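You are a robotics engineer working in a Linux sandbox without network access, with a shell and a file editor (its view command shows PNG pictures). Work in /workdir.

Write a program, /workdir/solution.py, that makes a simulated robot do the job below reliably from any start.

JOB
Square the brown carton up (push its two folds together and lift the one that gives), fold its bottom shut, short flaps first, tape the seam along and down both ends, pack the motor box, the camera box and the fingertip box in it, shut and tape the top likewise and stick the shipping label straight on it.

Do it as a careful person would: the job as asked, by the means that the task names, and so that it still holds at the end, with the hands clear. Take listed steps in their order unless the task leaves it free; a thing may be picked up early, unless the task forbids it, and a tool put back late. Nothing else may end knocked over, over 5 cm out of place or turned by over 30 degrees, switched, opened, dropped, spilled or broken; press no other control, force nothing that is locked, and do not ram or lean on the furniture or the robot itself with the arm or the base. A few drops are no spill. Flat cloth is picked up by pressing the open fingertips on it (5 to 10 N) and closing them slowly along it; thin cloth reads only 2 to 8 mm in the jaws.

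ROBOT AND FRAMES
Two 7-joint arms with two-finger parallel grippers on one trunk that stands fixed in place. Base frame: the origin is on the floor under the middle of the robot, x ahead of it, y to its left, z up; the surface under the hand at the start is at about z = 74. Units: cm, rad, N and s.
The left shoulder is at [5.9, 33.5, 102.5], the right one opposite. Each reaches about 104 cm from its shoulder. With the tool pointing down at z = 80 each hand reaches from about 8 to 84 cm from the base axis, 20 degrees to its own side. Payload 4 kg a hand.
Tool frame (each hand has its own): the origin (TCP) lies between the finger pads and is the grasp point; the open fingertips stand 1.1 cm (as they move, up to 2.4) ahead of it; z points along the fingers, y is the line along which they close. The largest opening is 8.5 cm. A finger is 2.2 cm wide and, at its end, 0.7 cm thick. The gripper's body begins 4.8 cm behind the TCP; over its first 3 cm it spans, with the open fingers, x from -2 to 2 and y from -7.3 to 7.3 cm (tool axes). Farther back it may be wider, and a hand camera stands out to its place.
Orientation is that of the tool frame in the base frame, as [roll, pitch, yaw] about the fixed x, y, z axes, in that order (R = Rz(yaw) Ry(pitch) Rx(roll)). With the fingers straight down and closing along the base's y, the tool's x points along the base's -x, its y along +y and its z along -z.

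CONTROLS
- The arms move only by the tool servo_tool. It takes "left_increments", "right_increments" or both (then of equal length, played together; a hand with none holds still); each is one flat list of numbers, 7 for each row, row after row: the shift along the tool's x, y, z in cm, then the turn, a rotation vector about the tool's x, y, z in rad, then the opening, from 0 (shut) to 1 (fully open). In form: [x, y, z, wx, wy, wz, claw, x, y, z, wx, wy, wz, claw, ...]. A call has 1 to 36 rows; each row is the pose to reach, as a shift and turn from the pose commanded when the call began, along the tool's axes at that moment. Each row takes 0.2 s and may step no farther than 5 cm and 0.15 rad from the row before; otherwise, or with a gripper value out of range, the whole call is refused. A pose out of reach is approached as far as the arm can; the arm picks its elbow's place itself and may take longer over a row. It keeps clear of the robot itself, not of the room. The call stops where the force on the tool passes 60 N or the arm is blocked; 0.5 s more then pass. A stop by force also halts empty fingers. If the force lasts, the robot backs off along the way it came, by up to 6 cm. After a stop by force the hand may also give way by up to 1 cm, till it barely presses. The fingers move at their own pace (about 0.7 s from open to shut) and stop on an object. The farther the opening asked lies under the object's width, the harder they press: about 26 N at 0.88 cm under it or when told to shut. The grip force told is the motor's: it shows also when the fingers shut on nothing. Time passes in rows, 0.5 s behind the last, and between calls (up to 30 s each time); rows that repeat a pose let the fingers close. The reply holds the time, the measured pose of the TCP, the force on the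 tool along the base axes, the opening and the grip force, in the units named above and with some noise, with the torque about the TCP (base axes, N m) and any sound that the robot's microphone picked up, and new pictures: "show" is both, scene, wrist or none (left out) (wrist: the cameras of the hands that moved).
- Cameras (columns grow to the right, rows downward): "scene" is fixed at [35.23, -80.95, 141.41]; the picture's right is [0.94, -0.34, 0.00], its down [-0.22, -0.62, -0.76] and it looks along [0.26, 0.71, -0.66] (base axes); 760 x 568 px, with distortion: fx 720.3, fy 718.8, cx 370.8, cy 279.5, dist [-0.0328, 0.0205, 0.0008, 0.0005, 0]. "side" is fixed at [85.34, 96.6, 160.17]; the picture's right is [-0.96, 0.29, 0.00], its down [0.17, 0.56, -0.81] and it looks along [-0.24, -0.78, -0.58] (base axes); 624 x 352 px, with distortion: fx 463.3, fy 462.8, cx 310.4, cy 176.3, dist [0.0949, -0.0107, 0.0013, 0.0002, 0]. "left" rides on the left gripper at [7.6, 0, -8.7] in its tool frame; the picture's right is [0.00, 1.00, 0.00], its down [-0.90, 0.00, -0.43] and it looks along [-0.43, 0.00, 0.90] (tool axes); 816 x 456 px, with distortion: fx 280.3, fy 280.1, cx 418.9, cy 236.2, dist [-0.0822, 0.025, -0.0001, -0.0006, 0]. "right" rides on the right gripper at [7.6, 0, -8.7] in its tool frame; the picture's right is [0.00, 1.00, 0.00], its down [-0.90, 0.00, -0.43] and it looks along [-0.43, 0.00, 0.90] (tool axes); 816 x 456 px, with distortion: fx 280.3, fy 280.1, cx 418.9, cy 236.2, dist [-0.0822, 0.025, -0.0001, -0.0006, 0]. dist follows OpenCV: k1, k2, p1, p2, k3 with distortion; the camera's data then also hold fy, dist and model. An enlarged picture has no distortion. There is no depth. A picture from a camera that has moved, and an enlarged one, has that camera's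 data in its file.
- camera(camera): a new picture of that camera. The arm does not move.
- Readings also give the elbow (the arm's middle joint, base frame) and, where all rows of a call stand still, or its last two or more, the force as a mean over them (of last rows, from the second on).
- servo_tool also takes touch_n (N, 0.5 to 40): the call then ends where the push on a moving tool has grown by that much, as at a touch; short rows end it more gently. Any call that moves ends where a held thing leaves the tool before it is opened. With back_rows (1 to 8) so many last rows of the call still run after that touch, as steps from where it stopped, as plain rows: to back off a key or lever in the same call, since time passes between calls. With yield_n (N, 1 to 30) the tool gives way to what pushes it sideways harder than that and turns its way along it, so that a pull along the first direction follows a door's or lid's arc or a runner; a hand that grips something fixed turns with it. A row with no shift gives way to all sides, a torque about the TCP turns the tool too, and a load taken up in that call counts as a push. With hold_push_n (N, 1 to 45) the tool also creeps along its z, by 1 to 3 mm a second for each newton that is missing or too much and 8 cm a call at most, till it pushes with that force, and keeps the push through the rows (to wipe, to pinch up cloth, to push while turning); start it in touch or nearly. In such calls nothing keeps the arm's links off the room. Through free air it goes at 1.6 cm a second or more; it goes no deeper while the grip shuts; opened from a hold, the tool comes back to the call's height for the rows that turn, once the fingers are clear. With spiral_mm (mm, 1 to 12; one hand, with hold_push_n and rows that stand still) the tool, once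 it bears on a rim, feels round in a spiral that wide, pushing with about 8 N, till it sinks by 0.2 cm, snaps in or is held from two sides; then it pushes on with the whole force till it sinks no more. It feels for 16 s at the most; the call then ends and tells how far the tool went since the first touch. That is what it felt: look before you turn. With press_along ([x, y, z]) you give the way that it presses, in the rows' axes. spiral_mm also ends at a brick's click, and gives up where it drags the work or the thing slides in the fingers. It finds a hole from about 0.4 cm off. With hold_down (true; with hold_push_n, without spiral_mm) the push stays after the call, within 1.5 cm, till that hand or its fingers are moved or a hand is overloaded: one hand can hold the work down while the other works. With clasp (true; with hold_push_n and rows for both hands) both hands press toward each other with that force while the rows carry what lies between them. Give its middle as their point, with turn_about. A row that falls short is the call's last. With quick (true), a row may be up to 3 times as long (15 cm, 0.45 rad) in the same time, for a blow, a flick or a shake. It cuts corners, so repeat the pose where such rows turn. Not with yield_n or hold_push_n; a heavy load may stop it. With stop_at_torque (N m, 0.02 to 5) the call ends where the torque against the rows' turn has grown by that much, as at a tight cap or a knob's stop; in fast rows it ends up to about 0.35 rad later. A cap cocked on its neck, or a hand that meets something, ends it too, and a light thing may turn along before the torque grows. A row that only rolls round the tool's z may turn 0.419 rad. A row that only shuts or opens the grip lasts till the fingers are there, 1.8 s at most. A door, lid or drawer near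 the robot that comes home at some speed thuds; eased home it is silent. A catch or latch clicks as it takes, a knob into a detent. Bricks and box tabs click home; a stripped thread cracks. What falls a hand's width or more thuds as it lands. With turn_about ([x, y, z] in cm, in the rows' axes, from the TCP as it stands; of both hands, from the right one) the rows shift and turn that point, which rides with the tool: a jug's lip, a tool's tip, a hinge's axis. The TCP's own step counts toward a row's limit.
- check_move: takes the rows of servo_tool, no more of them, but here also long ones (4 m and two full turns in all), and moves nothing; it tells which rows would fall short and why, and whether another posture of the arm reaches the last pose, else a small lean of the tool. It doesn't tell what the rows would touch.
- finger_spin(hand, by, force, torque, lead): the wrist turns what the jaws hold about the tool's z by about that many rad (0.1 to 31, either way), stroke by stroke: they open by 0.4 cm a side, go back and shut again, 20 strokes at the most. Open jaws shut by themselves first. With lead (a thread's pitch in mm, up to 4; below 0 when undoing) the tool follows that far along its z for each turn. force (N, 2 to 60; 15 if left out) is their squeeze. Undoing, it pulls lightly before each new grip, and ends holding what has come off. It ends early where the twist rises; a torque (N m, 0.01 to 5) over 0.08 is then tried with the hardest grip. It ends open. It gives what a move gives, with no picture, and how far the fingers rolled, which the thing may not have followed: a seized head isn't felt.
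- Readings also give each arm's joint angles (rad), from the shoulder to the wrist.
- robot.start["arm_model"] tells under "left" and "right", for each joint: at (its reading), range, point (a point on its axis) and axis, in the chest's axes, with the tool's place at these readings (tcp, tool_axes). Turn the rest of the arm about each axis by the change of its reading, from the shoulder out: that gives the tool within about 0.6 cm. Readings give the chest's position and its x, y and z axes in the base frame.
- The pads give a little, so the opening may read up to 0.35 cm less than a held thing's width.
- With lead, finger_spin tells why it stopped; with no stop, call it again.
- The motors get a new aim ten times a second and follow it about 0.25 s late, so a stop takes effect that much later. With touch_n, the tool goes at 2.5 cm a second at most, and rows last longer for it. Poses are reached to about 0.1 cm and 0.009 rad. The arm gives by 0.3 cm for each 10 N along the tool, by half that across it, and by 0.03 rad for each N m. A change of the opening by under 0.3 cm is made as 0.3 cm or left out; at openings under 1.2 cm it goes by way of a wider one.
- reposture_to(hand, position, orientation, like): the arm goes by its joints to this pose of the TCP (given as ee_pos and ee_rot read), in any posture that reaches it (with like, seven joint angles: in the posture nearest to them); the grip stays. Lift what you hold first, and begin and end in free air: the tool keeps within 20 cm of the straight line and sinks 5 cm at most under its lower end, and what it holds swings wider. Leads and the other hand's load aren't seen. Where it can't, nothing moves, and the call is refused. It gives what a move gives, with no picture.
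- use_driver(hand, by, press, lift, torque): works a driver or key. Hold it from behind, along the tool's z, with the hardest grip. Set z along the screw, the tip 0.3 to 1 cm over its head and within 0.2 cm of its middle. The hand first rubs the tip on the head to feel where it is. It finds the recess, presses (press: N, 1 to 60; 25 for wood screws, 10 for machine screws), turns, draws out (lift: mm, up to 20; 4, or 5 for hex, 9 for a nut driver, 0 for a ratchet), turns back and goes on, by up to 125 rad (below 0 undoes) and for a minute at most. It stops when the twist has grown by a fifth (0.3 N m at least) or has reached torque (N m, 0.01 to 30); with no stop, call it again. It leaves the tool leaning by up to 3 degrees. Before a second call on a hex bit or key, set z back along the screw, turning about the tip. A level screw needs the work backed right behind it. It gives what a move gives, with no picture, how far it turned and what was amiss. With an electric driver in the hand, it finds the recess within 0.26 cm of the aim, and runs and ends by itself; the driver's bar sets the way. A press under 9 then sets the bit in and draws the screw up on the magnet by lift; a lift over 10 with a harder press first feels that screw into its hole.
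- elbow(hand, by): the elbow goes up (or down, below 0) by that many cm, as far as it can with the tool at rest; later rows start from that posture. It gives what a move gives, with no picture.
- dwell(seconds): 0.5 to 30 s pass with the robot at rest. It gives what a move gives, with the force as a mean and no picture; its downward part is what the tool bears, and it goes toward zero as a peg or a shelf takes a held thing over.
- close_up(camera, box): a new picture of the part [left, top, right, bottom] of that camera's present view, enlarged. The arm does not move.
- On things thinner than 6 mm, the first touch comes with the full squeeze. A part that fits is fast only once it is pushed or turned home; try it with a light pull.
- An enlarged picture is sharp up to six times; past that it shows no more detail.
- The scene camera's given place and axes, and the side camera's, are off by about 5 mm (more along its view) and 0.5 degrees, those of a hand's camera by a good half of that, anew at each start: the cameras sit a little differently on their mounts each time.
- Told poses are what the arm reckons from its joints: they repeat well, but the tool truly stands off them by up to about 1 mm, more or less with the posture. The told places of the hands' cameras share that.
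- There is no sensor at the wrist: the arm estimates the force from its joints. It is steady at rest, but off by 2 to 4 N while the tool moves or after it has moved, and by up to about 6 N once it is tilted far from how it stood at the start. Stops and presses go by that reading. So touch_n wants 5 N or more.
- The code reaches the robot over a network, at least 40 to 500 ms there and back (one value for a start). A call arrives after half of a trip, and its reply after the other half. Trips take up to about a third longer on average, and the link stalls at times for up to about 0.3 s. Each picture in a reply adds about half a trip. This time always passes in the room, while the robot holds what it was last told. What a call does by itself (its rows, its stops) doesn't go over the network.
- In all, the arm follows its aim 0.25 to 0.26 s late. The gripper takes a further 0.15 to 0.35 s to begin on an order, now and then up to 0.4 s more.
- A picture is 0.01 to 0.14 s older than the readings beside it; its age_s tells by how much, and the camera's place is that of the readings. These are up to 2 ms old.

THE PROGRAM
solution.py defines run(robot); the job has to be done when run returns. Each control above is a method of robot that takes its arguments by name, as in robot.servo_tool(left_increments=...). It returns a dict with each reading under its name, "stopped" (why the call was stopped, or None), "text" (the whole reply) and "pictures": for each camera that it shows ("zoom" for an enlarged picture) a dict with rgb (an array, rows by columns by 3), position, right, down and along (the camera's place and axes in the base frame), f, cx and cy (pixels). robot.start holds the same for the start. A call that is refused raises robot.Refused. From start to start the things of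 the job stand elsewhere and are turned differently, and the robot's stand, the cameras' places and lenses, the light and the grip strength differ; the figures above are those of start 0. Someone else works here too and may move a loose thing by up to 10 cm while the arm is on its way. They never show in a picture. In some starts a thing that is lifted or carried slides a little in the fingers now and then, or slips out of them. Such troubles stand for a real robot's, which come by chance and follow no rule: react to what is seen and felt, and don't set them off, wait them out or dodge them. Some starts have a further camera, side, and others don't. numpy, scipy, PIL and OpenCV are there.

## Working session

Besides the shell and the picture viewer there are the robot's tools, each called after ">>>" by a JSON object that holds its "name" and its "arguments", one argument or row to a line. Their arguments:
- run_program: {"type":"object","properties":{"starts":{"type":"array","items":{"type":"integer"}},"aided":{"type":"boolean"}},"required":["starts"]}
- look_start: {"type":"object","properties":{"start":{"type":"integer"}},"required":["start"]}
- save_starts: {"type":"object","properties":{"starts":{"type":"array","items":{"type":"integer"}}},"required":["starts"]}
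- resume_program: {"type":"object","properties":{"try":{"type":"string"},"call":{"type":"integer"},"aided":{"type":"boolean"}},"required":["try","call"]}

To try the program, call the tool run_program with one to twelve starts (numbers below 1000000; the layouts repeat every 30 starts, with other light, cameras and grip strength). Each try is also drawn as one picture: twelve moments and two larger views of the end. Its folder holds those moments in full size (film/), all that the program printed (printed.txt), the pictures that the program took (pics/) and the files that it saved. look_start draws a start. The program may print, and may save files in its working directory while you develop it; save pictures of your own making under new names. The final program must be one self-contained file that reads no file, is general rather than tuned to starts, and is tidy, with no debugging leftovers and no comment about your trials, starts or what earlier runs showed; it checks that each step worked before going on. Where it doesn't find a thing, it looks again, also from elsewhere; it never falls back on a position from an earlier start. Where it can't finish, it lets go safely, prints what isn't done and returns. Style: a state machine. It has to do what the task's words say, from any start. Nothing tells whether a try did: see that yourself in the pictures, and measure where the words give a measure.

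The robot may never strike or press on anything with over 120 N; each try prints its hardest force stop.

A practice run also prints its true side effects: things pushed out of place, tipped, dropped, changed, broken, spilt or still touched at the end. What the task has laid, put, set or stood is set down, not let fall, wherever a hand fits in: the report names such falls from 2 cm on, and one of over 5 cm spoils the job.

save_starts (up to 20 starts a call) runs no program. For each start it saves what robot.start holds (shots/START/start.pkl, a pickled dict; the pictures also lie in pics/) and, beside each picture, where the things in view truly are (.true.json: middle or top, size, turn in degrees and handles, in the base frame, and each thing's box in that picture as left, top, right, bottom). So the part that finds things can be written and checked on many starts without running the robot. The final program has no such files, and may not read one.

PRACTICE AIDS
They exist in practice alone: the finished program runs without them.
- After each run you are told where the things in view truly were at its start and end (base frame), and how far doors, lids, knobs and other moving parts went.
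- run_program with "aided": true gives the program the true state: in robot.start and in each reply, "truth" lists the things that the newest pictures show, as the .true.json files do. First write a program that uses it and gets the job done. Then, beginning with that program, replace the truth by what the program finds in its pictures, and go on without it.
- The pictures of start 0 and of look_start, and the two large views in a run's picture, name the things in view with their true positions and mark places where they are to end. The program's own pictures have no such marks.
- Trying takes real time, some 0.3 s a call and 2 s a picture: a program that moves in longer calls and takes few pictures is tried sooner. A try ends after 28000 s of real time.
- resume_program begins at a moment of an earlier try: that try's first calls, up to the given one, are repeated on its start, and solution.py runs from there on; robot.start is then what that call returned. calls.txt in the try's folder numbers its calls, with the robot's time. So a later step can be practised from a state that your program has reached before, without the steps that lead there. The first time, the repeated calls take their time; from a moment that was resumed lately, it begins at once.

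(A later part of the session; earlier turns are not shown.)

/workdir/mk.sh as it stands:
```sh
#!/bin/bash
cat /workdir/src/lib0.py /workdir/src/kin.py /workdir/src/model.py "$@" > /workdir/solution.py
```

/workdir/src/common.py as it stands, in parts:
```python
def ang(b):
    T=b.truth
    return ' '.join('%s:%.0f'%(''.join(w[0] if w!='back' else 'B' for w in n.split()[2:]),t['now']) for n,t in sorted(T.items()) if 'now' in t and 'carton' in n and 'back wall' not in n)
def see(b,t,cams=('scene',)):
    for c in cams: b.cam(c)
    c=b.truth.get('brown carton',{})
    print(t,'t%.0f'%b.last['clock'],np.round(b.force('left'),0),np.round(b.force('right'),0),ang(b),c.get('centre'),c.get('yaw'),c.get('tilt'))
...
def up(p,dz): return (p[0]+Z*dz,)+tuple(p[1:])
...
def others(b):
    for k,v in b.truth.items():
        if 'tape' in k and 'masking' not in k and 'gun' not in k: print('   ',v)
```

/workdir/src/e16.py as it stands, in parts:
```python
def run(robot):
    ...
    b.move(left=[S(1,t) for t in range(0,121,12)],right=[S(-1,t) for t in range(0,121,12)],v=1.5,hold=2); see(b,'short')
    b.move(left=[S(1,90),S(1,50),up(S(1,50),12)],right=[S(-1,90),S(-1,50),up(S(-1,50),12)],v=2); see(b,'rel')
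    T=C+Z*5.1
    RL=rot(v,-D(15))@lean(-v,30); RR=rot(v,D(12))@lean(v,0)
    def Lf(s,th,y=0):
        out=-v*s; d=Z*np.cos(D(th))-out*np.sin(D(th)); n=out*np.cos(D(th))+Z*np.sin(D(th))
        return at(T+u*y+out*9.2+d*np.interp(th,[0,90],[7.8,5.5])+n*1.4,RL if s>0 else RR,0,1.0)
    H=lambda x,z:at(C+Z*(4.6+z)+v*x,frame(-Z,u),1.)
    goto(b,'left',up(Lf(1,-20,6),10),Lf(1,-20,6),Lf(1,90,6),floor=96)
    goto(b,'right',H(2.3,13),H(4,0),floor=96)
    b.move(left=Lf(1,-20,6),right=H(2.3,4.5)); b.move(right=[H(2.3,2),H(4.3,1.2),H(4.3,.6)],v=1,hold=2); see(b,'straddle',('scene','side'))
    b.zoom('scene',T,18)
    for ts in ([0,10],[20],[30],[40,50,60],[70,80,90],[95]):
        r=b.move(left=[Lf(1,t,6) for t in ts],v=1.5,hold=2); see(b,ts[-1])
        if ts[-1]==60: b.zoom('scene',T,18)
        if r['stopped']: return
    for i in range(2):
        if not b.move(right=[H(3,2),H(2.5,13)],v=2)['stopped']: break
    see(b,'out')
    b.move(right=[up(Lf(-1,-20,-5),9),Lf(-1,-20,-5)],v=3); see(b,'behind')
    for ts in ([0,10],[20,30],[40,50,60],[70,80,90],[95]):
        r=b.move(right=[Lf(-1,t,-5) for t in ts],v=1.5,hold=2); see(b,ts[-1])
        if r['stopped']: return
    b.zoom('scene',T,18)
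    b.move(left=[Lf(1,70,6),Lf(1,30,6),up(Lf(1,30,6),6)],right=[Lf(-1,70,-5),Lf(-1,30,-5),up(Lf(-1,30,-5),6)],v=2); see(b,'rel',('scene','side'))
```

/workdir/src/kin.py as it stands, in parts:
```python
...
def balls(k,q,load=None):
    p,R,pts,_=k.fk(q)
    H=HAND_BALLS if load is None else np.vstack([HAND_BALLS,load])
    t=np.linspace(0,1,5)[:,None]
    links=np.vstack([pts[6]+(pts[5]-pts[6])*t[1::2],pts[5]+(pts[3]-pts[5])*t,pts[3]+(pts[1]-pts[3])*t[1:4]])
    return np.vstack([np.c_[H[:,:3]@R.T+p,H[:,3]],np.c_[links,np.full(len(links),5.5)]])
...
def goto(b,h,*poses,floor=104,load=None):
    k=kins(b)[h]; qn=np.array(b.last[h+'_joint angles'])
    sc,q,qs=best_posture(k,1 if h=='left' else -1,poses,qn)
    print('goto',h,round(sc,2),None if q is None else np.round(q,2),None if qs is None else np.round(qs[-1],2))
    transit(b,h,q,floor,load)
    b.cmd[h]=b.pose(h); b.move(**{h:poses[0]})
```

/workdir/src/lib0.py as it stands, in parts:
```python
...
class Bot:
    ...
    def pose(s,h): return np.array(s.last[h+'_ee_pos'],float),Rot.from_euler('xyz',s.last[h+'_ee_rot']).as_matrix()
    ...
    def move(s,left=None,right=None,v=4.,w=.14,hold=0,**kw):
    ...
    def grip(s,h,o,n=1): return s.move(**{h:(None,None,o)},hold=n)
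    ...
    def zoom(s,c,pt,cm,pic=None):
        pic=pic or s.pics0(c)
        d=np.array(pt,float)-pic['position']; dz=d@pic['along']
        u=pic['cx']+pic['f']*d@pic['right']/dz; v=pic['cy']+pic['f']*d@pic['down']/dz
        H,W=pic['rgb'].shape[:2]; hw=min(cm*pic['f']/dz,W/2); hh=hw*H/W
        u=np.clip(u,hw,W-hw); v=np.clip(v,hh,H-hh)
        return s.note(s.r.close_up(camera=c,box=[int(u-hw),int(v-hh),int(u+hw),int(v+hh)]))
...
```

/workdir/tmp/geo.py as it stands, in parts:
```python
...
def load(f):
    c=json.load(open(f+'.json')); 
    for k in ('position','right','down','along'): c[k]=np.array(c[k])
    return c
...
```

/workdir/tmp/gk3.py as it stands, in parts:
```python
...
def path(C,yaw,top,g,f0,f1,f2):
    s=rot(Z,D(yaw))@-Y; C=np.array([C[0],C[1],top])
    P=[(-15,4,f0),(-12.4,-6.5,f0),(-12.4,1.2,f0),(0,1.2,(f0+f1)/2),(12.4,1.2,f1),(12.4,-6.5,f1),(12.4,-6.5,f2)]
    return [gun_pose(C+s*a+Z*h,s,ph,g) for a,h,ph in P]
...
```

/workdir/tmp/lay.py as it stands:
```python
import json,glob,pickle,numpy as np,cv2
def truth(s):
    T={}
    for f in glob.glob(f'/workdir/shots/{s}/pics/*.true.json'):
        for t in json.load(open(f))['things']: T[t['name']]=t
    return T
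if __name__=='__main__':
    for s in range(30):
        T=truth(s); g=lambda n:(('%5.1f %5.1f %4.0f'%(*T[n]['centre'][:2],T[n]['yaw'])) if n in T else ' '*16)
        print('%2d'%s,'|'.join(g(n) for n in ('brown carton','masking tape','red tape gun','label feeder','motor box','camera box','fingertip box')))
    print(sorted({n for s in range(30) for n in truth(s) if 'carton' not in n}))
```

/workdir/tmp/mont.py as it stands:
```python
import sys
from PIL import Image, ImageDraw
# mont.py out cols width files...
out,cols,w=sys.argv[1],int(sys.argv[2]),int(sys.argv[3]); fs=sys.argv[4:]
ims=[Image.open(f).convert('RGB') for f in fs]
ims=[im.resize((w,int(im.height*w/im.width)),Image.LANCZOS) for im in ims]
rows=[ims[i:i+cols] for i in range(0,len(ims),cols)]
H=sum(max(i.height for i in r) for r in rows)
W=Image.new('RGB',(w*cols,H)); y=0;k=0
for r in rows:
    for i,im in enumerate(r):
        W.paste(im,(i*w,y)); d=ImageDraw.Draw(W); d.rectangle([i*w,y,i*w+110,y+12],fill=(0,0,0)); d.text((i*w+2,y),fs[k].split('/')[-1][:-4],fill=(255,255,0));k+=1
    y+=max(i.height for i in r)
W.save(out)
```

>>> {"name": "resume_program", "arguments": {
  "try": "033_start17",
  "call": 290,
  "aided": true
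}}

```text
start 17: the program ran to its end; ended at 695 s after 54 calls; force stops 0; side effects: none; picture: runs/035_start17/film.png
truly, at the start (base frame, cm): brown carton middle [47.5, -15.9, 74.2], turned -90.0 degrees; motor box middle [34.8, 15.4, 76.0], turned -173.0 degrees; brown carton inside top [43.0, -15.9, 83.4], turned -90.0 degrees; camera box middle [37.1, 24.5, 75.7], turned 124.0 degrees; fingertip box middle [47.4, 11.3, 75.5], turned -44.0 degrees; shipping label middle [59.0, 8.0, 81.5], turned -90.0 degrees; label feeder middle [61.6, 8.0, 77.7], turned -90.0 degrees; masking tape middle [58.5, 27.0, 75.2], turned -90.0 degrees; brown carton back wall middle [47.5, -34.1, 75.2], turned to 178.0 degrees (shut 90.0, open 0.0); brown carton right wall middle [47.5, -36.0, 74.5], turned to 2.0 degrees (shut 90.0, open 0.0); brown carton back bottom flap middle [37.8, -34.1, 75.2], turned to 0.0 degrees (shut 90.0, open 0.0); brown carton back top flap middle [57.2, -34.1, 75.2], turned to 0.0 degrees (shut 90.0, open 0.0); brown carton left wall middle [47.5, -14.0, 74.9], turned to 2.0 degrees (shut 90.0, open 0.0); brown carton right bottom flap middle [38.2, -36.0, 74.5], turned to -0.0 degrees (shut 90.0, open 0.0); brown carton right top flap middle [56.8, -36.0, 74.5], turned to -0.0 degrees (shut 90.0, open 0.0); brown carton left bottom flap middle [38.2, -14.0, 74.9], turned to 0.0 degrees (shut 90.0, open 0.0)
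truly, at the end (base frame, cm): brown carton middle [64.0, -21.7, 79.2], turned -104.0 degrees; motor box middle [59.1, -16.7, 76.7], turned 170.0 degrees; brown carton inside top [55.0, -19.5, 74.8], turned -104.0 degrees; camera box middle [37.1, 24.5, 75.7], turned 124.0 degrees; fingertip box middle [47.4, 11.3, 75.5], turned -44.0 degrees; shipping label middle [59.2, 9.5, 81.5], turned -99.0 degrees; brown carton back top flap middle [46.0, -17.8, 88.9], turned to 1.5 degrees (shut 90.0, open 0.0); brown carton right top flap middle [53.2, -26.7, 86.1], turned to 62.1 degrees (shut 90.0, open 0.0); brown carton front top flap middle [64.1, -21.8, 88.9], turned to -0.6 degrees (shut 90.0, open 0.0); brown carton left top flap middle [56.8, -12.8, 86.2], turned to 60.1 degrees (shut 90.0, open 0.0); brown carton back wall middle [45.9, -17.8, 79.2], turned to 91.6 degrees (shut 90.0, open 0.0); brown carton right wall middle [52.3, -30.6, 79.2], turned to 88.4 degrees (shut 90.0, open 0.0); brown carton right bottom flap middle [53.3, -26.1, 74.7], turned to 91.4 degrees (shut 90.0, open 0.0); brown carton left wall middle [57.6, -8.9, 79.2], turned to 88.4 degrees (shut 90.0, open 0.0); brown carton front bottom flap middle [59.5, -20.6, 74.2], turned to 90.2 degrees (shut 90.0, open 0.0); brown carton back bottom flap middle [50.4, -18.9, 74.2], turned to 90.1 degrees (shut 90.0, open 0.0)
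truly, parts that move: brown carton back wall turns from 90 (shut) to 0 (open) degrees: 178 at the start, 91.5 to 178 on the way, 91.6 at the end; brown carton right wall turns from 90 (shut) to 0 (open) degrees: 2 at the start, 2 to 88.5 on the way, 88.4 at the end; brown carton back bottom flap turns from 90 (shut) to 0 (open) degrees: 0 at the start, 0 to 90.4 on the way, 90.1 at the end; brown carton back top flap turns from 90 (shut) to 0 (open) degrees: 0 at the start, 0 to 12.8 on the way, 1.5 at the end; brown carton left wall turns from 90 (shut) to 0 (open) degrees: 2 at the start, 2 to 88.5 on the way, 88.4 at the end; brown carton right bottom flap turns from 90 (shut) to 0 (open) degrees: -0 at the start, -0 to 96.2 on the way, 91.4 at the end; brown carton right top flap turns from 90 (shut) to 0 (open) degrees: -0 at the start, -0 to 115.4 on the way, 62.1 at the end; brown carton left bottom flap turns from 90 (shut) to 0 (open) degrees: 0 at the start, 0 to 96.7 on the way, 89.9 at the end
0.6  -0.42  1.89 -0.11  0.67 -1.58]
short t625 [ 0. -1.  4.] [1. 1. 3.] Bbf:90 Btf:1 fbf:90 ftf:-1 lbf:90 ltf:112 lw:88 rbf:92 rtf:115 rw:88 [58.2, -18.8, 79.2] -93.0 90
rel t629 [ 1. -0. -1.] [ 0.  1. -0.] Bbf:90 Btf:1 fbf:90 ftf:-1 lbf:90 ltf:60 lw:88 rbf:92 rtf:62 rw:88 [58.2, -18.8, 79.2] -93.0 90
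goto left 2.45 [ 0.44  0.54 -1.16  1.75 -1.99 -1.11 -2.02] [ 0.47  0.81 -0.86  1.81 -1.6  -0.84 -2.23]
goto right 2.63 [-0.13  0.54 -0.71  1.49  0.36  1.24  2.48] [-0.17  0.79 -0.78  1.62  0.64  1.    2.28]
straddle t657 [1. 1. 1.] [-1. -1.  4.] Bbf:90 Btf:1 fbf:90 ftf:-1 lbf:90 ltf:87 lw:88 rbf:92 rtf:86 rw:88 [59.7, -18.7, 79.2] -91.0 90
10 t660 [-1.  0.  0.] [-1. -1.  4.] Bbf:90 Btf:1 fbf:90 ftf:-1 lbf:90 ltf:87 lw:88 rbf:92 rtf:86 rw:88 [59.7, -18.7, 79.2] -91.0 90
20 t662 [-4.  1.  4.] [ 0. -1.  4.] Bbf:90 Btf:10 fbf:90 ftf:-1 lbf:90 ltf:87 lw:88 rbf:92 rtf:86 rw:88 [59.7, -18.7, 79.2] -91.0 90
30 t664 [-4.  1.  5.] [ 1. -0.  3.] Bbf:90 Btf:13 fbf:90 ftf:-1 lbf:90 ltf:87 lw:88 rbf:92 rtf:86 rw:88 [60.3, -19.1, 79.2] -92.0 90
60 t666 [-4.  2.  4.] [ 2. -1.  4.] Bbf:90 Btf:9 fbf:90 ftf:-1 lbf:90 ltf:87 lw:88 rbf:92 rtf:87 rw:88 [62.8, -20.8, 79.2] -100.0 90
90 t669 [-3.  1.  4.] [ 2. -1.  4.] Bbf:90 Btf:3 fbf:90 ftf:-1 lbf:90 ltf:87 lw:88 rbf:92 rtf:87 rw:88 [63.8, -21.6, 79.2] -103.0 90
95 t671 [-4.  1.  4.] [ 2. -1.  3.] Bbf:90 Btf:3 fbf:90 ftf:-1 lbf:90 ltf:87 lw:88 rbf:92 rtf:87 rw:88 [63.8, -21.6, 79.2] -103.0 90
out t674 [-0.  1.  2.] [-1.  0. -1.] Bbf:90 Btf:2 fbf:90 ftf:-1 lbf:90 ltf:60 lw:88 rbf:91 rtf:62 rw:88 [64.0, -21.7, 79.2] -104.0 90
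behind t680 [-0.  1.  2.] [0. 0. 2.] Bbf:90 Btf:2 fbf:90 ftf:-1 lbf:90 ltf:60 lw:88 rbf:91 rtf:62 rw:88 [64.0, -21.7, 79.2] -104.0 90
10 t682 [-0.  1.  2.] [1. 1. 0.] Bbf:90 Btf:2 fbf:90 ftf:-1 lbf:90 ltf:60 lw:88 rbf:91 rtf:62 rw:88 [64.0, -21.7, 79.2] -104.0 90
30 t684 [-0.  1.  1.] [ 1. -0.  1.] Bbf:90 Btf:2 fbf:90 ftf:-1 lbf:90 ltf:60 lw:88 rbf:91 rtf:62 rw:88 [64.0, -21.7, 79.2] -104.0 90
60 t686 [-0.  1.  1.] [-0. -1.  1.] Bbf:90 Btf:2 fbf:90 ftf:-1 lbf:90 ltf:60 lw:88 rbf:91 rtf:64 rw:88 [64.0, -21.7, 79.2] -104.0 90
90 t689 [-0.  1.  1.] [0. 0. 2.] Bbf:90 Btf:2 fbf:90 ftf:-1 lbf:90 ltf:60 lw:88 rbf:91 rtf:85 rw:88 [64.0, -21.7, 79.2] -104.0 90
95 t691 [-0.  1.  2.] [1. 2. 3.] Bbf:90 Btf:2 fbf:90 ftf:-1 lbf:90 ltf:60 lw:88 rbf:91 rtf:89 rw:88 [64.0, -21.7, 79.2] -104.0 90
rel t694 [ 1.  0. -0.] [ 0.  0. -0.] Bbf:90 Btf:2 fbf:90 ftf:-1 lbf:90 ltf:60 lw:88 rbf:91 rtf:62 rw:88 [64.0, -21.7, 79.2] -104.0 90
```

```bash
cd /workdir; sed -e 's/Bbf:[-0-9]* //;s/fbf:[-0-9]* //;s/lbf:[-0-9]* //;s/rbf:[-0-9]* //;s/[lr]w:88 //g' runs/035_start17/printed.txt | head -14; python3 tmp/mont.py tmp/m.png 3 600 $(ls runs/035_start17/pics/*zoom*.png | tail -3)
```

```text
s t597 [-1.  0. -1.] [1. 4. 1.] Btf:1 ftf:-1 ltf:1 rtf:-0 [58.1, -18.8, 79.2] -93.0 90
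goto left 2.14 [-0.13  0.57 -0.69  1.58 -0.5   0.85 -1.66] [ 0.67  0.83 -0.07  1.32 -0.26  0.82 -2.08]
goto right 2.72 [-0.97  0.59 -0.73  1.56 -0.39  1.35 -1.2 ] [-0.29  0.6  -0.42  1.89 -0.11  0.67 -1.58]
short t625 [ 0. -1.  4.] [1. 1. 3.] Btf:1 ftf:-1 ltf:112 rtf:115 [58.2, -18.8, 79.2] -93.0 90
rel t629 [ 1. -0. -1.] [ 0.  1. -0.] Btf:1 ftf:-1 ltf:60 rtf:62 [58.2, -18.8, 79.2] -93.0 90
goto left 2.45 [ 0.44  0.54 -1.16  1.75 -1.99 -1.11 -2.02] [ 0.47  0.81 -0.86  1.81 -1.6  -0.84 -2.23]
goto right 2.63 [-0.13  0.54 -0.71  1.49  0.36  1.24  2.48] [-0.17  0.79 -0.78  1.62  0.64  1.    2.28]
straddle t657 [1. 1. 1.] [-1. -1.  4.] Btf:1 ftf:-1 ltf:87 rtf:86 [59.7, -18.7, 79.2] -91.0 90
10 t660 [-1.  0.  0.] [-1. -1.  4.] Btf:1 ftf:-1 ltf:87 rtf:86 [59.7, -18.7, 79.2] -91.0 90
20 t662 [-4.  1.  4.] [ 0. -1.  4.] Btf:10 ftf:-1 ltf:87 rtf:86 [59.7, -18.7, 79.2] -91.0 90
30 t664 [-4.  1.  5.] [ 1. -0.  3.] Btf:13 ftf:-1 ltf:87 rtf:86 [60.3, -19.1, 79.2] -92.0 90
60 t666 [-4.  2.  4.] [ 2. -1.  4.] Btf:9 ftf:-1 ltf:87 rtf:87 [62.8, -20.8, 79.2] -100.0 90
90 t669 [-3.  1.  4.] [ 2. -1.  4.] Btf:3 ftf:-1 ltf:87 rtf:87 [63.8, -21.6, 79.2] -103.0 90
95 t671 [-4.  1.  4.] [ 2. -1.  3.] Btf:3 ftf:-1 ltf:87 rtf:87 [63.8, -21.6, 79.2] -103.0 90
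```

View /workdir/tmp/m.png

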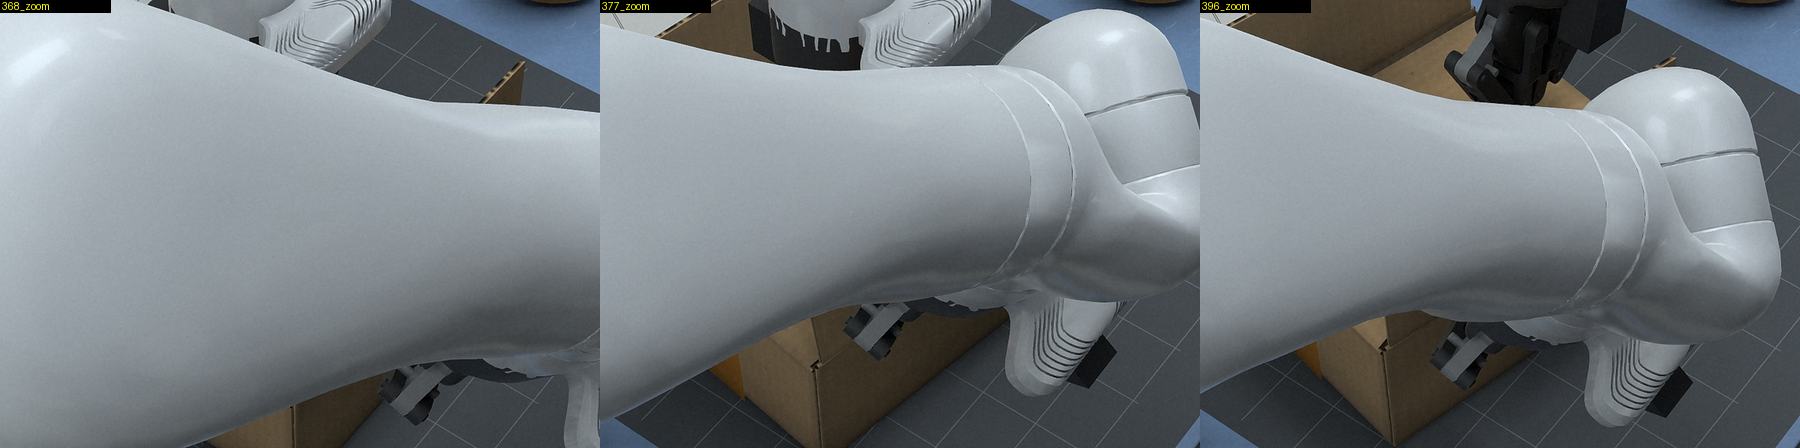

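```bash
cd /workdir; python3 - <<'EOF'
s=open('src/e16.py').read()
s=s.replace("""goto(b,'right',H(2.3,13),H(4,0),floor=96)
    b.move(left=Lf(1,-20,6),right=H(2.3,4.5)); b.move(right=[H(2.3,2),H(4.3,1.2),H(4.3,.6)],v=1,hold=2); see(b,'straddle',('scene','side'))
    b.zoom('scene',T,18)""","""goto(b,'right',H(4,13),H(4,0),floor=96)
    b.move(left=Lf(1,-20,6),right=H(4,4.5)); b.move(right=[H(4,.55)],v=1,hold=1); see(b,'straddle',('scene','side'))
    b.grip('right',.62,3); see(b,'closed',('scene','side'))""")
s=s.replace("Lf(1,-20,6)","Lf(1,-20,4)").replace("Lf(1,t,6)","Lf(1,t,4)").replace(",6),Lf(1,30,6),up(Lf(1,30,6),6)",",4),Lf(1,30,4),up(Lf(1,30,4),6)").replace("        if ts[-1]==60: b.zoom('scene',T,18)\n","")
s=s.replace("[H(3,2),H(2.5,13)]","[up(b.cmd['right'],13)]")
open('src/e16.py','w').write(s)
c=open('src/common.py').read()
c=c.replace("if 'now' in t and 'carton' in n and 'back wall' not in n)","if 'now' in t and 'carton' in n and 'back wall' not in n and SHOW in n)").replace("def ang(b):","SHOW='top'\ndef ang(b):")
open('src/common.py','w').write(c)
EOF
./mk.sh src/common.py src/e16.py
```

```text
(no output)
```

>>> {"name": "resume_program", "arguments": {
  "try": "033_start17",
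  "call": 290,
  "aided": true
}}

```text
start 17: the program ran to its end; ended at 697 s after 55 calls; force stops 0; side effects: none; picture: runs/036_start17/film.png
truly, at the start (base frame, cm): brown carton middle [47.5, -15.9, 74.2], turned -90.0 degrees; motor box middle [34.8, 15.4, 76.0], turned -173.0 degrees; brown carton inside top [43.0, -15.9, 83.4], turned -90.0 degrees; camera box middle [37.1, 24.5, 75.7], turned 124.0 degrees; fingertip box middle [47.4, 11.3, 75.5], turned -44.0 degrees; shipping label middle [59.0, 8.0, 81.5], turned -90.0 degrees; label feeder middle [61.6, 8.0, 77.7], turned -90.0 degrees; masking tape middle [58.5, 27.0, 75.2], turned -90.0 degrees; brown carton back wall middle [47.5, -34.1, 75.2], turned to 178.0 degrees (shut 90.0, open 0.0); brown carton right wall middle [47.5, -36.0, 74.5], turned to 2.0 degrees (shut 90.0, open 0.0); brown carton back bottom flap middle [37.8, -34.1, 75.2], turned to 0.0 degrees (shut 90.0, open 0.0); brown carton back top flap middle [57.2, -34.1, 75.2], turned to 0.0 degrees (shut 90.0, open 0.0); brown carton left wall middle [47.5, -14.0, 74.9], turned to 2.0 degrees (shut 90.0, open 0.0); brown carton right bottom flap middle [38.2, -36.0, 74.5], turned to -0.0 degrees (shut 90.0, open 0.0); brown carton right top flap middle [56.8, -36.0, 74.5], turned to -0.0 degrees (shut 90.0, open 0.0); brown carton left bottom flap middle [38.2, -14.0, 74.9], turned to 0.0 degrees (shut 90.0, open 0.0)
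truly, at the end (base frame, cm): brown carton middle [58.4, -19.9, 79.2], turned -96.0 degrees; motor box middle [52.6, -15.4, 76.7], turned 177.0 degrees; brown carton inside top [49.2, -18.8, 74.8], turned -96.0 degrees; camera box middle [37.1, 24.5, 75.7], turned 124.0 degrees; fingertip box middle [47.4, 11.3, 75.5], turned -44.0 degrees; shipping label middle [59.2, 9.5, 81.5], turned -99.0 degrees; brown carton front top flap middle [54.9, -19.5, 87.3], turned to 49.6 degrees (shut 90.0, open 0.0); brown carton back top flap middle [43.5, -18.6, 87.1], turned to 52.8 degrees (shut 90.0, open 0.0); brown carton right top flap middle [48.3, -25.6, 84.0], turned to 88.8 degrees (shut 90.0, open 0.0); brown carton left top flap middle [50.0, -12.5, 84.0], turned to 88.7 degrees (shut 90.0, open 0.0); brown carton back wall middle [39.9, -18.2, 79.2], turned to 91.6 degrees (shut 90.0, open 0.0); brown carton right wall middle [47.9, -30.2, 79.2], turned to 88.4 degrees (shut 90.0, open 0.0); brown carton left wall middle [50.4, -7.9, 79.2], turned to 88.4 degrees (shut 90.0, open 0.0); brown carton front bottom flap middle [53.8, -19.3, 74.2], turned to 90.1 degrees (shut 90.0, open 0.0); brown carton right bottom flap middle [48.3, -25.6, 74.7], turned to 91.6 degrees (shut 90.0, open 0.0); brown carton back bottom flap middle [44.5, -18.8, 74.2], turned to 90.0 degrees (shut 90.0, open 0.0)
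truly, parts that move: brown carton back wall turns from 90 (shut) to 0 (open) degrees: 178 at the start, 91.5 to 178 on the way, 91.6 at the end; brown carton right wall turns from 90 (shut) to 0 (open) degrees: 2 at the start, 2 to 88.5 on the way, 88.4 at the end; brown carton back bottom flap turns from 90 (shut) to 0 (open) degrees: 0 at the start, 0 to 90.3 on the way, 90 at the end; brown carton back top flap turns from 90 (shut) to 0 (open) degrees: 0 at the start, 0 to 90.4 on the way, 52.8 at the end; brown carton left wall turns from 90 (shut) to 0 (open) degrees: 2 at the start, 2 to 88.5 on the way, 88.4 at the end; brown carton right bottom flap turns from 90 (shut) to 0 (open) degrees: -0 at the start, -0 to 91.7 on the way, 91.6 at the end; brown carton right top flap turns from 90 (shut) to 0 (open) degrees: -0 at the start, -0 to 116.3 on the way, 88.8 at the end; brown carton left bottom flap turns from 90 (shut) to 0 (open) degrees: 0 at the start, 0 to 90.1 on the way, 89.8 at the end
s t597 [-1.  0. -1.] [1. 4. 1.] Btf:1 ftf:-1 ltf:1 rtf:-0 [58.1, -18.8, 79.2] -93.0 90
goto left 2.14 [-0.13  0.57 -0.69  1.58 -0.5   0.85 -1.66] [ 0.67  0.83 -0.07  1.32 -0.26  0.82 -2.08]
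goto right 2.72 [-0.97  0.59 -0.73  1.56 -0.39  1.35 -1.2 ] [-0.29  0.6  -0.42  1.89 -0.11  0.67 -1.58]
short t625 [-0. -0.  4.] [0. 1. 5.] Btf:1 ftf:-1 ltf:114 rtf:116 [58.2, -18.8, 79.2] -93.0 90
rel t629 [ 1. -0. -1.] [ 0.  1. -0.] Btf:1 ftf:-1 ltf:61 rtf:62 [58.2, -18.8, 79.2] -93.0 90
goto left 2.4 [ 0.48  0.6  -1.18  1.69 -1.95 -1.17 -2.04] [ 0.45  0.82 -0.9   1.81 -1.59 -0.87 -2.23]
goto right 2.63 [-0.12  0.58 -0.7   1.43  0.38  1.27  2.49] [-0.17  0.79 -0.79  1.62  0.64  1.    2.27]
straddle t656 [2. 0. 2.] [ 2. -0.  4.] Btf:1 ftf:-1 ltf:88 rtf:88 [58.2, -18.8, 79.2] -93.0 90
closed t659 [1. 1. 2.] [1. 0. 4.] Btf:1 ftf:-1 ltf:95 rtf:95 [58.2, -18.8, 79.2] -93.0 90
10 t662 [-3.  0.  1.] [2. 0. 4.] Btf:10 ftf:-1 ltf:95 rtf:95 [58.2, -18.8, 79.2] -93.0 90
20 t664 [-4.  0.  4.] [ 3. -0.  4.] Btf:13 ftf:-1 ltf:95 rtf:95 [59.0, -19.1, 79.2] -94.0 90
30 t666 [-4.  2.  4.] [ 2. -0.  4.] Btf:22 ftf:-1 ltf:95 rtf:95 [59.0, -19.1, 79.2] -94.0 90
60 t668 [-2. -0.  7.] [ 2. -0.  4.] Btf:51 ftf:-1 ltf:95 rtf:95 [59.0, -19.1, 79.2] -94.0 90
90 t670 [ 2. -1.  9.] [ 2. -0.  4.] Btf:84 ftf:-1 ltf:95 rtf:95 [59.0, -19.1, 79.2] -94.0 90
95 t672 [ 1. -0.  9.] [ 2. -0.  4.] Btf:90 ftf:-1 ltf:95 rtf:95 [59.0, -19.1, 79.2] -94.0 90
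out t675 [1. 0. 9.] [-1. -0.  1.] Btf:90 ftf:-1 ltf:90 rtf:90 [59.0, -19.1, 79.2] -94.0 90
behind t682 [1. 0. 9.] [0. 0. 2.] Btf:90 ftf:-1 ltf:90 rtf:90 [59.0, -19.1, 79.2] -94.0 90
10 t684 [-2.  1.  9.] [ 5. -1.  1.] Btf:90 ftf:12 ltf:90 rtf:90 [58.6, -19.7, 79.2] -96.0 90
30 t686 [-3.  2. 10.] [ 6. -3.  2.] Btf:90 ftf:30 ltf:90 rtf:90 [58.4, -19.9, 79.2] -96.0 90
60 t688 [-3.  1. 10.] [ 5. -0.  4.] Btf:90 ftf:60 ltf:90 rtf:90 [58.4, -19.9, 79.2] -96.0 90
90 t690 [-3.  1. 10.] [0. 2. 6.] Btf:90 ftf:86 ltf:90 rtf:90 [58.4, -19.9, 79.2] -96.0 90
95 t692 [-3.  1. 10.] [1. 1. 7.] Btf:90 ftf:90 ltf:90 rtf:90 [58.4, -19.9, 79.2] -96.0 90
rel t696 [ 0.  0. -1.] [ 0. -0.  1.] Btf:53 ftf:50 ltf:89 rtf:89 [58.4, -19.9, 79.2] -96.0 90
```

```bash
cd /workdir
python3 - <<'EOF'
import cv2,numpy as np
ims=[]
for s,h in ((1,'right'),(22,'left'),(9,'right'),(11,'left')):
    im=cv2.imread(f'/workdir/shots/{s}/pics/000_{h}.png'); ims.append(im)
boxes=[(370,250,480,340),(90,270,230,360),(320,355,420,440),(70,285,200,365)]
out=[cv2.resize(im[b[1]:b[3],b[0]:b[2]],(480,400),interpolation=cv2.INTER_CUBIC) for im,b in zip(ims,boxes)]
cv2.imwrite('/workdir/tmp/m.png',np.hstack(out))
EOF
```

```text
(no output)
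```

View /workdir/tmp/m.png

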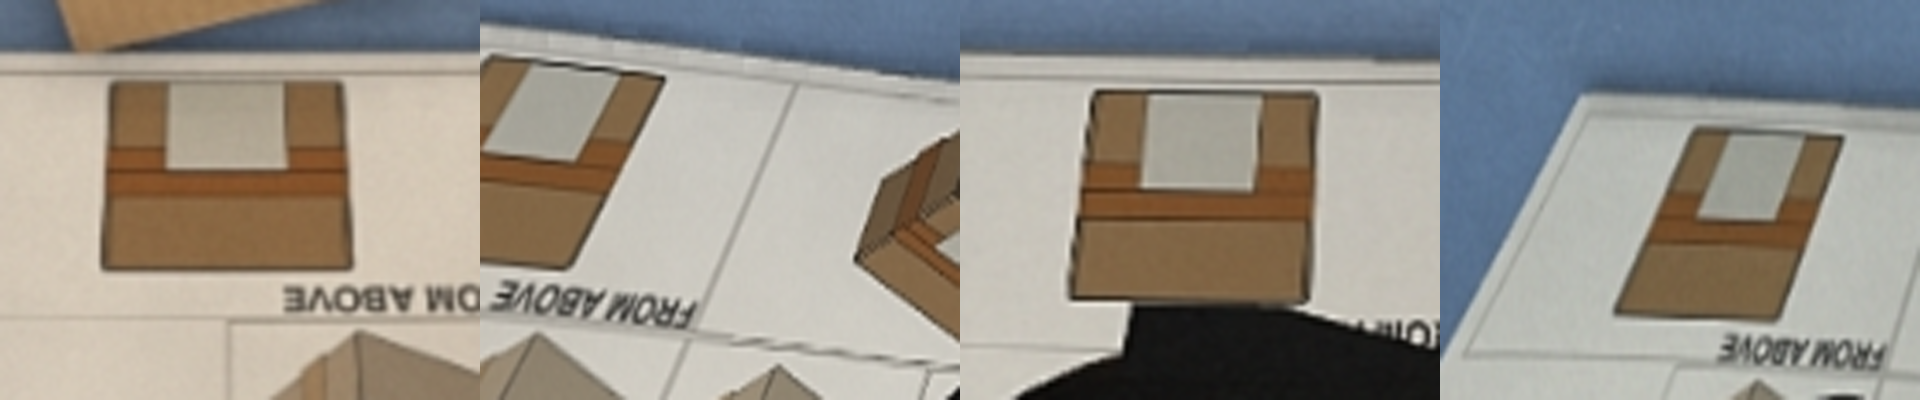

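```bash
cd /workdir
cat > tmp/cs.py <<'EOF'
import sys; sys.path.insert(0,'/workdir/tmp')
from lay import *
def proj(p,P):
    d=(np.array(P)-p['position'])@np.stack([p['right'],p['down'],p['along']],1)
    K=np.array([[p['f'],0,p['cx']],[0,p['fy'],p['cy']],[0,0,1.]])
    return cv2.projectPoints(d.reshape(-1,3),np.zeros(3),np.zeros(3),K,np.array(p['dist'],float))[0].reshape(-1,2)
def samp(p,P):
    uv=np.round(proj(p,P)).astype(int); H,W=p['rgb'].shape[:2]
    ok=(uv[:,0]>=0)&(uv[:,0]<W)&(uv[:,1]>=0)&(uv[:,1]<270)
    return np.median(p['rgb'][uv[ok,1],uv[ok,0]],0) if ok.mean()>.8 else None
def grid(t,xs,ys,z):
    a=np.radians(t['yaw']); e=np.array([np.cos(a),np.sin(a),0]); f=np.array([-e[1],e[0],0]); c=np.array([*t['centre'][:2],z])
    return np.array([c+e*x+f*y for x in xs for y in ys])
S={}
for s in range(30):
    T=truth(s); d=pickle.load(open(f'/workdir/shots/{s}/start.pkl','rb'))
    for h in ('left','right'):
        p=d['pictures'][h]; im=p['rgb'].astype(float)
        if s<4: print(s,h,p['f'],p['cx'],p['cy'],p['dist'],p['model'],im.shape)
        m=(im[...,2]>1.25*im[...,0])&(im[...,2]>60); tb=np.median(im[m],0); g=np.array([90,120,160])/tb
        S.setdefault('table raw',[]).append(tb)
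        def add(n,c):
            if c is not None: S.setdefault(n,[]).append(c*g)
        add('carton',samp(p,grid(T['brown carton'],np.linspace(-8,8,9),np.linspace(-4,4,5),75.2)))
        for n in ('motor box','camera box','fingertip box'):
            t=T[n]; L,W,H=t['size']
            add(n,samp(p,grid(t,np.linspace(-L/2+.7,L/2-.7,9),[-W*.36,W*.36],74+H)))
            add('band',samp(p,grid(t,np.linspace(-L/2+.4,L/2-.4,19),[-.3,0,.3],74+H)))
        if 'shipping label' in T: add('label',samp(p,grid(T['shipping label'],np.linspace(-4,4,9),np.linspace(-5,5,9),81.5)))
        if 'red tape gun' in T:
            add('handle',samp(p,grid(T['red tape gun'],np.linspace(-12,-5,9),[-1.7],79.1)))
            add('roll',samp(p,grid(T['red tape gun'],[3.1],[-4,5.4],79.3)))
for n,v in S.items():
    v=np.array(v); l=np.log(v+4); q=lambda x:np.round(np.percentile(x,[0,10,50,90,100]),2)
    print('%-14s'%n,len(v),np.round(np.median(v,0)),'R/G',q(l[:,0]-l[:,1]),'G/B',q(l[:,1]-l[:,2]),'G',np.round(q(v[:,1])))
EOF
python3 tmp/cs.py; python3 -c "import cv2,scipy;print(cv2.__version__,scipy.__version__,hasattr(cv2,'SIFT_create'))"
```

```text
0 left 280.3 418.9 236.2 [-0.0822  0.025  -0.0001 -0.0006  0.    ] radial (456, 816, 3)
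0 right 280.3 418.9 236.2 [-0.0822  0.025  -0.0001 -0.0006  0.    ] radial (456, 816, 3)
1 left 280.3 418.9 236.2 [-0.0822  0.025  -0.0001 -0.0006  0.    ] radial (456, 816, 3)
1 right 280.3 418.9 236.2 [-0.0822  0.025  -0.0001 -0.0006  0.    ] radial (456, 816, 3)
2 left 280.3 418.9 236.2 [-0.0822  0.025  -0.0001 -0.0006  0.    ] radial (456, 816, 3)
2 right 280.3 418.9 236.2 [-0.0822  0.025  -0.0001 -0.0006  0.    ] radial (456, 816, 3)
3 left 280.3 418.9 236.2 [-0.0822  0.025  -0.0001 -0.0006  0.    ] radial (456, 816, 3)
3 right 280.3 418.9 236.2 [-0.0822  0.025  -0.0001 -0.0006  0.    ] radial (456, 816, 3)
table raw      60 [102. 121. 148.] R/G [-0.32 -0.22 -0.18 -0.12 -0.09] G/B [-0.29 -0.22 -0.19 -0.14 -0.1 ] G [ 83. 101. 121. 143. 158.]
carton         54 [130. 116.  91.] R/G [0.08 0.09 0.11 0.12 0.15] G/B [0.21 0.22 0.24 0.26 0.29] G [102. 110. 116. 124. 130.]
motor box      42 [ 97. 131. 193.] R/G [-0.41 -0.38 -0.29 -0.21 -0.16] G/B [-0.51 -0.46 -0.38 -0.28 -0.17] G [103. 110. 131. 160. 196.]
band           134 [169. 186. 200.] R/G [-0.26 -0.11 -0.09 -0.07  0.53] G/B [-0.41 -0.1  -0.07 -0.04  0.07] G [ 98. 145. 186. 219. 264.]
camera box     41 [164.  95.  98.] R/G [-0.1   0.23  0.52  0.65  0.74] G/B [-0.13 -0.07 -0.02  0.03  0.04] G [ 73.  77.  95. 169. 187.]
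fingertip box  48 [187. 135.  87.] R/G [0.01 0.14 0.32 0.4  0.41] G/B [-0.03  0.09  0.37  0.53  0.57] G [103. 116. 135. 156. 192.]
label          25 [193. 216. 230.] R/G [-0.18 -0.12 -0.1  -0.08 -0.08] G/B [-0.13 -0.1  -0.06 -0.05 -0.04] G [190. 192. 216. 231. 250.]
handle         4 [148.  80.  82.] R/G [-0.28  0.    0.69  0.79  0.82] G/B [-0.28 -0.2  -0.03 -0.02 -0.02] G [ 60.  64.  80. 114. 127.]
roll           3 [147. 112.  64.] R/G [0.25 0.26 0.28 0.29 0.3 ] G/B [0.46 0.47 0.53 0.64 0.67] G [104. 106. 112. 113. 114.]
4.12.0 1.16.1 True
```

```bash
mkdir -p /workdir/parts; cd /workdir; cat > parts/a_base.py <<'EOF'
"""Erects a flat carton, tapes its bottom, packs three boxes, tapes its top and labels it.

Lengths are in cm, angles in degrees unless they are joint angles, forces in N. The carton's own axes
are u (along the seam, to the robot's left) and v (across the seam, away from the robot).
"""
from collections import namedtuple
from itertools import product

import cv2
import numpy as np
from scipy.optimize import least_squares
from scipy.spatial.transform import Rotation

X, Y, Z = np.eye(3)
HANDS = ("left", "right")
SIDE = {"left": 1, "right": -1}
OTHER = {"left": "right", "right": "left"}
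TABLE = 74.0
STROKE = 8.5

# The carton: half sizes to the creases, and the length of a flap.
HALF_U, HALF_V, HALF_WALL, FLAP, BOARD = 11.2, 9.25, 5.05, 9.2, 0.4
SHORT_HINGE, SHUT_TOP = 4.6, 5.25
BOXES = {"motor box": (8.0, 4.5, 4.0), "camera box": (6.5, 5.0, 3.5), "fingertip box": (9.0, 4.0, 3.0)}
BOX_COLOUR = {"motor box": "blue", "camera box": "red", "fingertip box": "orange"}
LABEL_LENGTH, LABEL_WIDTH, FEEDER_TOP = 11.4, 9.1, 81.5
# The tape gun's own axes: x from the handle to the roller, y towards the roll, z up as it lies.
GUN_LEVEL = 76.9
ROLLER = np.array([14.15, -5.05, 0.0])


class Trouble(Exception):
    """A step did not work out."""


# ---------------------------------------------------------------------------------------------- geometry

Pose = namedtuple("Pose", "p R opening")
Block = namedtuple("Block", "centre R half")


def sin(degrees):
    return np.sin(np.radians(degrees))


def cos(degrees):
    return np.cos(np.radians(degrees))


def unit(vector):
    return np.asarray(vector, float) / np.linalg.norm(vector)


def rot(axis, degrees):
    return Rotation.from_rotvec(unit(axis) * np.radians(degrees)).as_matrix()


def yawed(degrees):
    c, s = cos(degrees), sin(degrees)
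    return np.array([[c, -s, 0], [s, c, 0], [0, 0, 1.0]])


def wrap(degrees, period=360):
    return (degrees + period / 2) % period - period / 2


def turn_between(first, second):
    return Rotation.from_matrix(second @ first.T).as_rotvec()


def aimed(fingers, camera):
    """The orientation with the fingers along one direction and the camera towards the other."""
    z = unit(fingers)
    x = unit(camera - z * (camera @ z))
    return np.stack([x, np.cross(z, x), z], 1)


def leaning(out, degrees, camera=1):
    """A hand that leans from upright towards `out`, with its camera on that side (1) or opposite (-1)."""
    return aimed(-Z * cos(degrees) - out * sin(degrees), (out * cos(degrees) - Z * sin(degrees)) * camera)


def finger_reach(opening):
    """How far the fingertips stand ahead of the TCP."""
    return np.interp(opening, [0, 0.25, 0.5, 0.75, 1], [2.4, 2.35, 2.15, 1.75, 1.1])


def tips_at(point, R, opening=0.0, short=0.0):
    """The pose that puts the fingertips, or a place `short` behind them, at a point."""
    return Pose(point - R[:, 2] * (finger_reach(opening) - short), R, opening)


def shifted(pose, by):
    return pose._replace(p=pose.p + by)


def opened(pose, opening):
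    return pose._replace(opening=opening)


def steps_between(first, second, cm, rad):
    return max(1, int(np.ceil(max(np.linalg.norm(second.p - first.p) / cm,
                                  np.linalg.norm(turn_between(first.R, second.R)) / rad) - 1e-6)))


def between(first, second, count):
    """`count` even steps that lead from one pose to the next."""
    turn = turn_between(first.R, second.R)
    return [Pose(first.p + (second.p - first.p) * k, Rotation.from_rotvec(turn * k).as_matrix() @ first.R,
                 second.opening) for k in np.arange(1, count + 1) / count]


def densified(path, cm=5.0, rad=0.25):
    return path[:1] + [pose for a, b in zip(path, path[1:]) for pose in between(a, b, steps_between(a, b, cm, rad))]


def block(centre, R, size):
    return Block(np.asarray(centre, float), R, np.asarray(size, float) / 2)


CORNER_SIGNS = np.array(list(product((-1, 1), repeat=3)))


def corners(solid):
    return solid.centre + (CORNER_SIGNS * solid.half) @ solid.R.T


def gap_to_blocks(balls, blocks):
    """The least gap between balls (..., n, 4: centre and radius) and blocks."""
    gap = np.full(balls.shape[:-2], 99.0)
    for solid in blocks:
        out = np.abs((balls[..., :3] - solid.centre) @ solid.R) - solid.half
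        distance = np.linalg.norm(np.maximum(out, 0), axis=-1) + np.minimum(out.max(-1), 0)
        gap = np.minimum(gap, (distance - balls[..., 3]).min(-1))
    return gap


def gap_to_balls(balls, others):
    distance = np.linalg.norm(balls[..., :, None, :3] - others[..., None, :, :3], axis=-1)
    return (distance - balls[..., :, None, 3] - others[..., None, :, 3]).min((-1, -2))


EOF
cat > parts/c_vision.py <<'EOF'
# ------------------------------------------------------------------------------------------------ vision

TABLE_COLOUR = np.array([102.0, 121.0, 148.0])


def ramp(value, low, high):
    return np.clip((value - low) / (high - low), 0, 1)


class View:
    """An undistorted picture of a hand camera, with per-pixel evidence for the colours of the job's things."""

    def __init__(self, picture, robot_balls):
        self.K = np.array([[picture["f"], 0, picture["cx"]], [0, picture.get("fy", picture["f"]), picture["cy"]], [0, 0, 1]])
        self.rgb = cv2.undistort(np.ascontiguousarray(picture["rgb"]), self.K, np.array(picture.get("dist", np.zeros(5)), float))
        self.told = np.array(picture["position"], float), np.stack([picture[k] for k in ("right", "down", "along")], 1)
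        self.robot_balls = robot_balls
        self.calibrate(np.zeros(6), np.ones(3))

    def calibrate(self, mount, gain):
        """Takes the camera's offset on its mount (shift and turn, in its own axes) and its colour gains."""
        position, axes = self.told
        self.position, self.axes = position + axes @ mount[:3], axes @ Rotation.from_rotvec(mount[3:]).as_matrix()
        self.gain, self.maps = gain, {}

    def project(self, points):
        local = (points - self.position) @ self.axes
        return local[:, :2] / np.maximum(local[:, 2:], 1.5) * self.K[[0, 1], [0, 1]] + self.K[:2, 2]

    def rays(self, pixels):
        flat = (np.asarray(pixels, float) - self.K[:2, 2]) / self.K[[0, 1], [0, 1]]
        rays = np.c_[flat, np.ones(len(flat))] @ self.axes.T
        return rays / np.linalg.norm(rays, axis=1, keepdims=True)

    def on_level(self, pixels, level):
        rays = self.rays(pixels)
        return self.position + rays * (level - self.position[2]) / np.minimum(rays[:, 2:], -1e-3)

    def free(self):
        """1 where no part of the robot is in the way."""
        if "free" not in self.maps:
            free = np.ones(self.rgb.shape[:2], np.uint8)
            for ball in self.robot_balls:
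                ray = ball[:3] - self.position
                if ray @ self.axes[:, 2] > ball[3] + 1:
                    rim = aimed(ray, np.array([0.6, 0.48, 0.64]))[:, :2] @ np.array([cos(np.arange(0, 360, 30)), sin(np.arange(0, 360, 30))])
                    outline = self.project(ball[:3] + rim.T * (ball[3] * 1.15 + 0.25))
                    cv2.fillConvexPoly(free, np.clip(outline, -3000, 3000).astype(np.int32), 0)
            self.maps["free"] = free
        return self.maps["free"]

    def colour(self, name):
        """How well each pixel fits a named colour, from 0 to 1."""
        if "white" not in self.maps:
            r, g, b = cv2.split(cv2.GaussianBlur(self.rgb.astype(np.float32), (0, 0), 0.7) * self.gain.astype(np.float32) + 5)
            rg, gb = np.log(r / g), np.log(g / b)
            warm = ramp(rg + gb, 0.18, 0.34) * ramp(rg, 0.06, 0.13)
            red = ramp(r - g, 22, 42) * ramp(rg - 2 * gb, -0.08, 0.05)
            orange = np.maximum(ramp(r - b, 85, 105) * ramp(rg, 0.18, 0.25), ramp(rg, 0.33, 0.4)) * ramp(gb, 0.12, 0.22) * (1 - red)
            self.maps.update(
                red=red, orange=orange, brown=warm * (1 - red) * (1 - orange) * ramp(gb, 0.9, 0.7),
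                blue=np.maximum(ramp(b - g, 34, 44), ramp(gb, -0.27, -0.34) * ramp(b - g, 18, 26)),
                white=ramp(np.minimum(np.minimum(r, g), b), 125, 160) * ramp(np.abs(rg + gb), 0.24, 0.14),
                dark=ramp(np.maximum(r, b), 38, 26), saturation=rg + gb)
        return self.maps[name]
EOF
cat > tmp/cm.py <<'EOF'
import sys,pickle; sys.path.insert(0,'/workdir/tmp')
for f in ('a_base','c_vision'): exec(open(f'/workdir/parts/{f}.py').read())
out=[]
for s,h in ((2,'left'),(8,'left'),(19,'left'),(27,'left'),(29,'left'),(11,'left'),(9,'right'),(22,'right'),(5,'left')):
    p=pickle.load(open(f'/workdir/shots/{s}/start.pkl','rb'))['pictures'][h]; v=View(p,np.zeros((0,4)))
    im=v.rgb.astype(float); m=(im[...,2]>1.2*im[...,0])&(im[...,2]>60); v.calibrate(np.zeros(6),TABLE_COLOUR/np.median(im[m],0))
    o=np.zeros(im.shape)
    for n,c in dict(red=(0,0,255),orange=(0,160,255),brown=(0,110,0),blue=(255,60,0),white=(255,255,255),dark=(70,70,70)).items(): o+=v.colour(n)[...,None]*c
    out.append(cv2.resize(np.clip(o,0,255).astype(np.uint8),(612,342),interpolation=cv2.INTER_AREA))
cv2.imwrite('/workdir/tmp/m.png',np.vstack([np.hstack(out[i:i+3]) for i in (0,3,6)]))
EOF
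python3 tmp/cm.py
```

```text
(no output)
```

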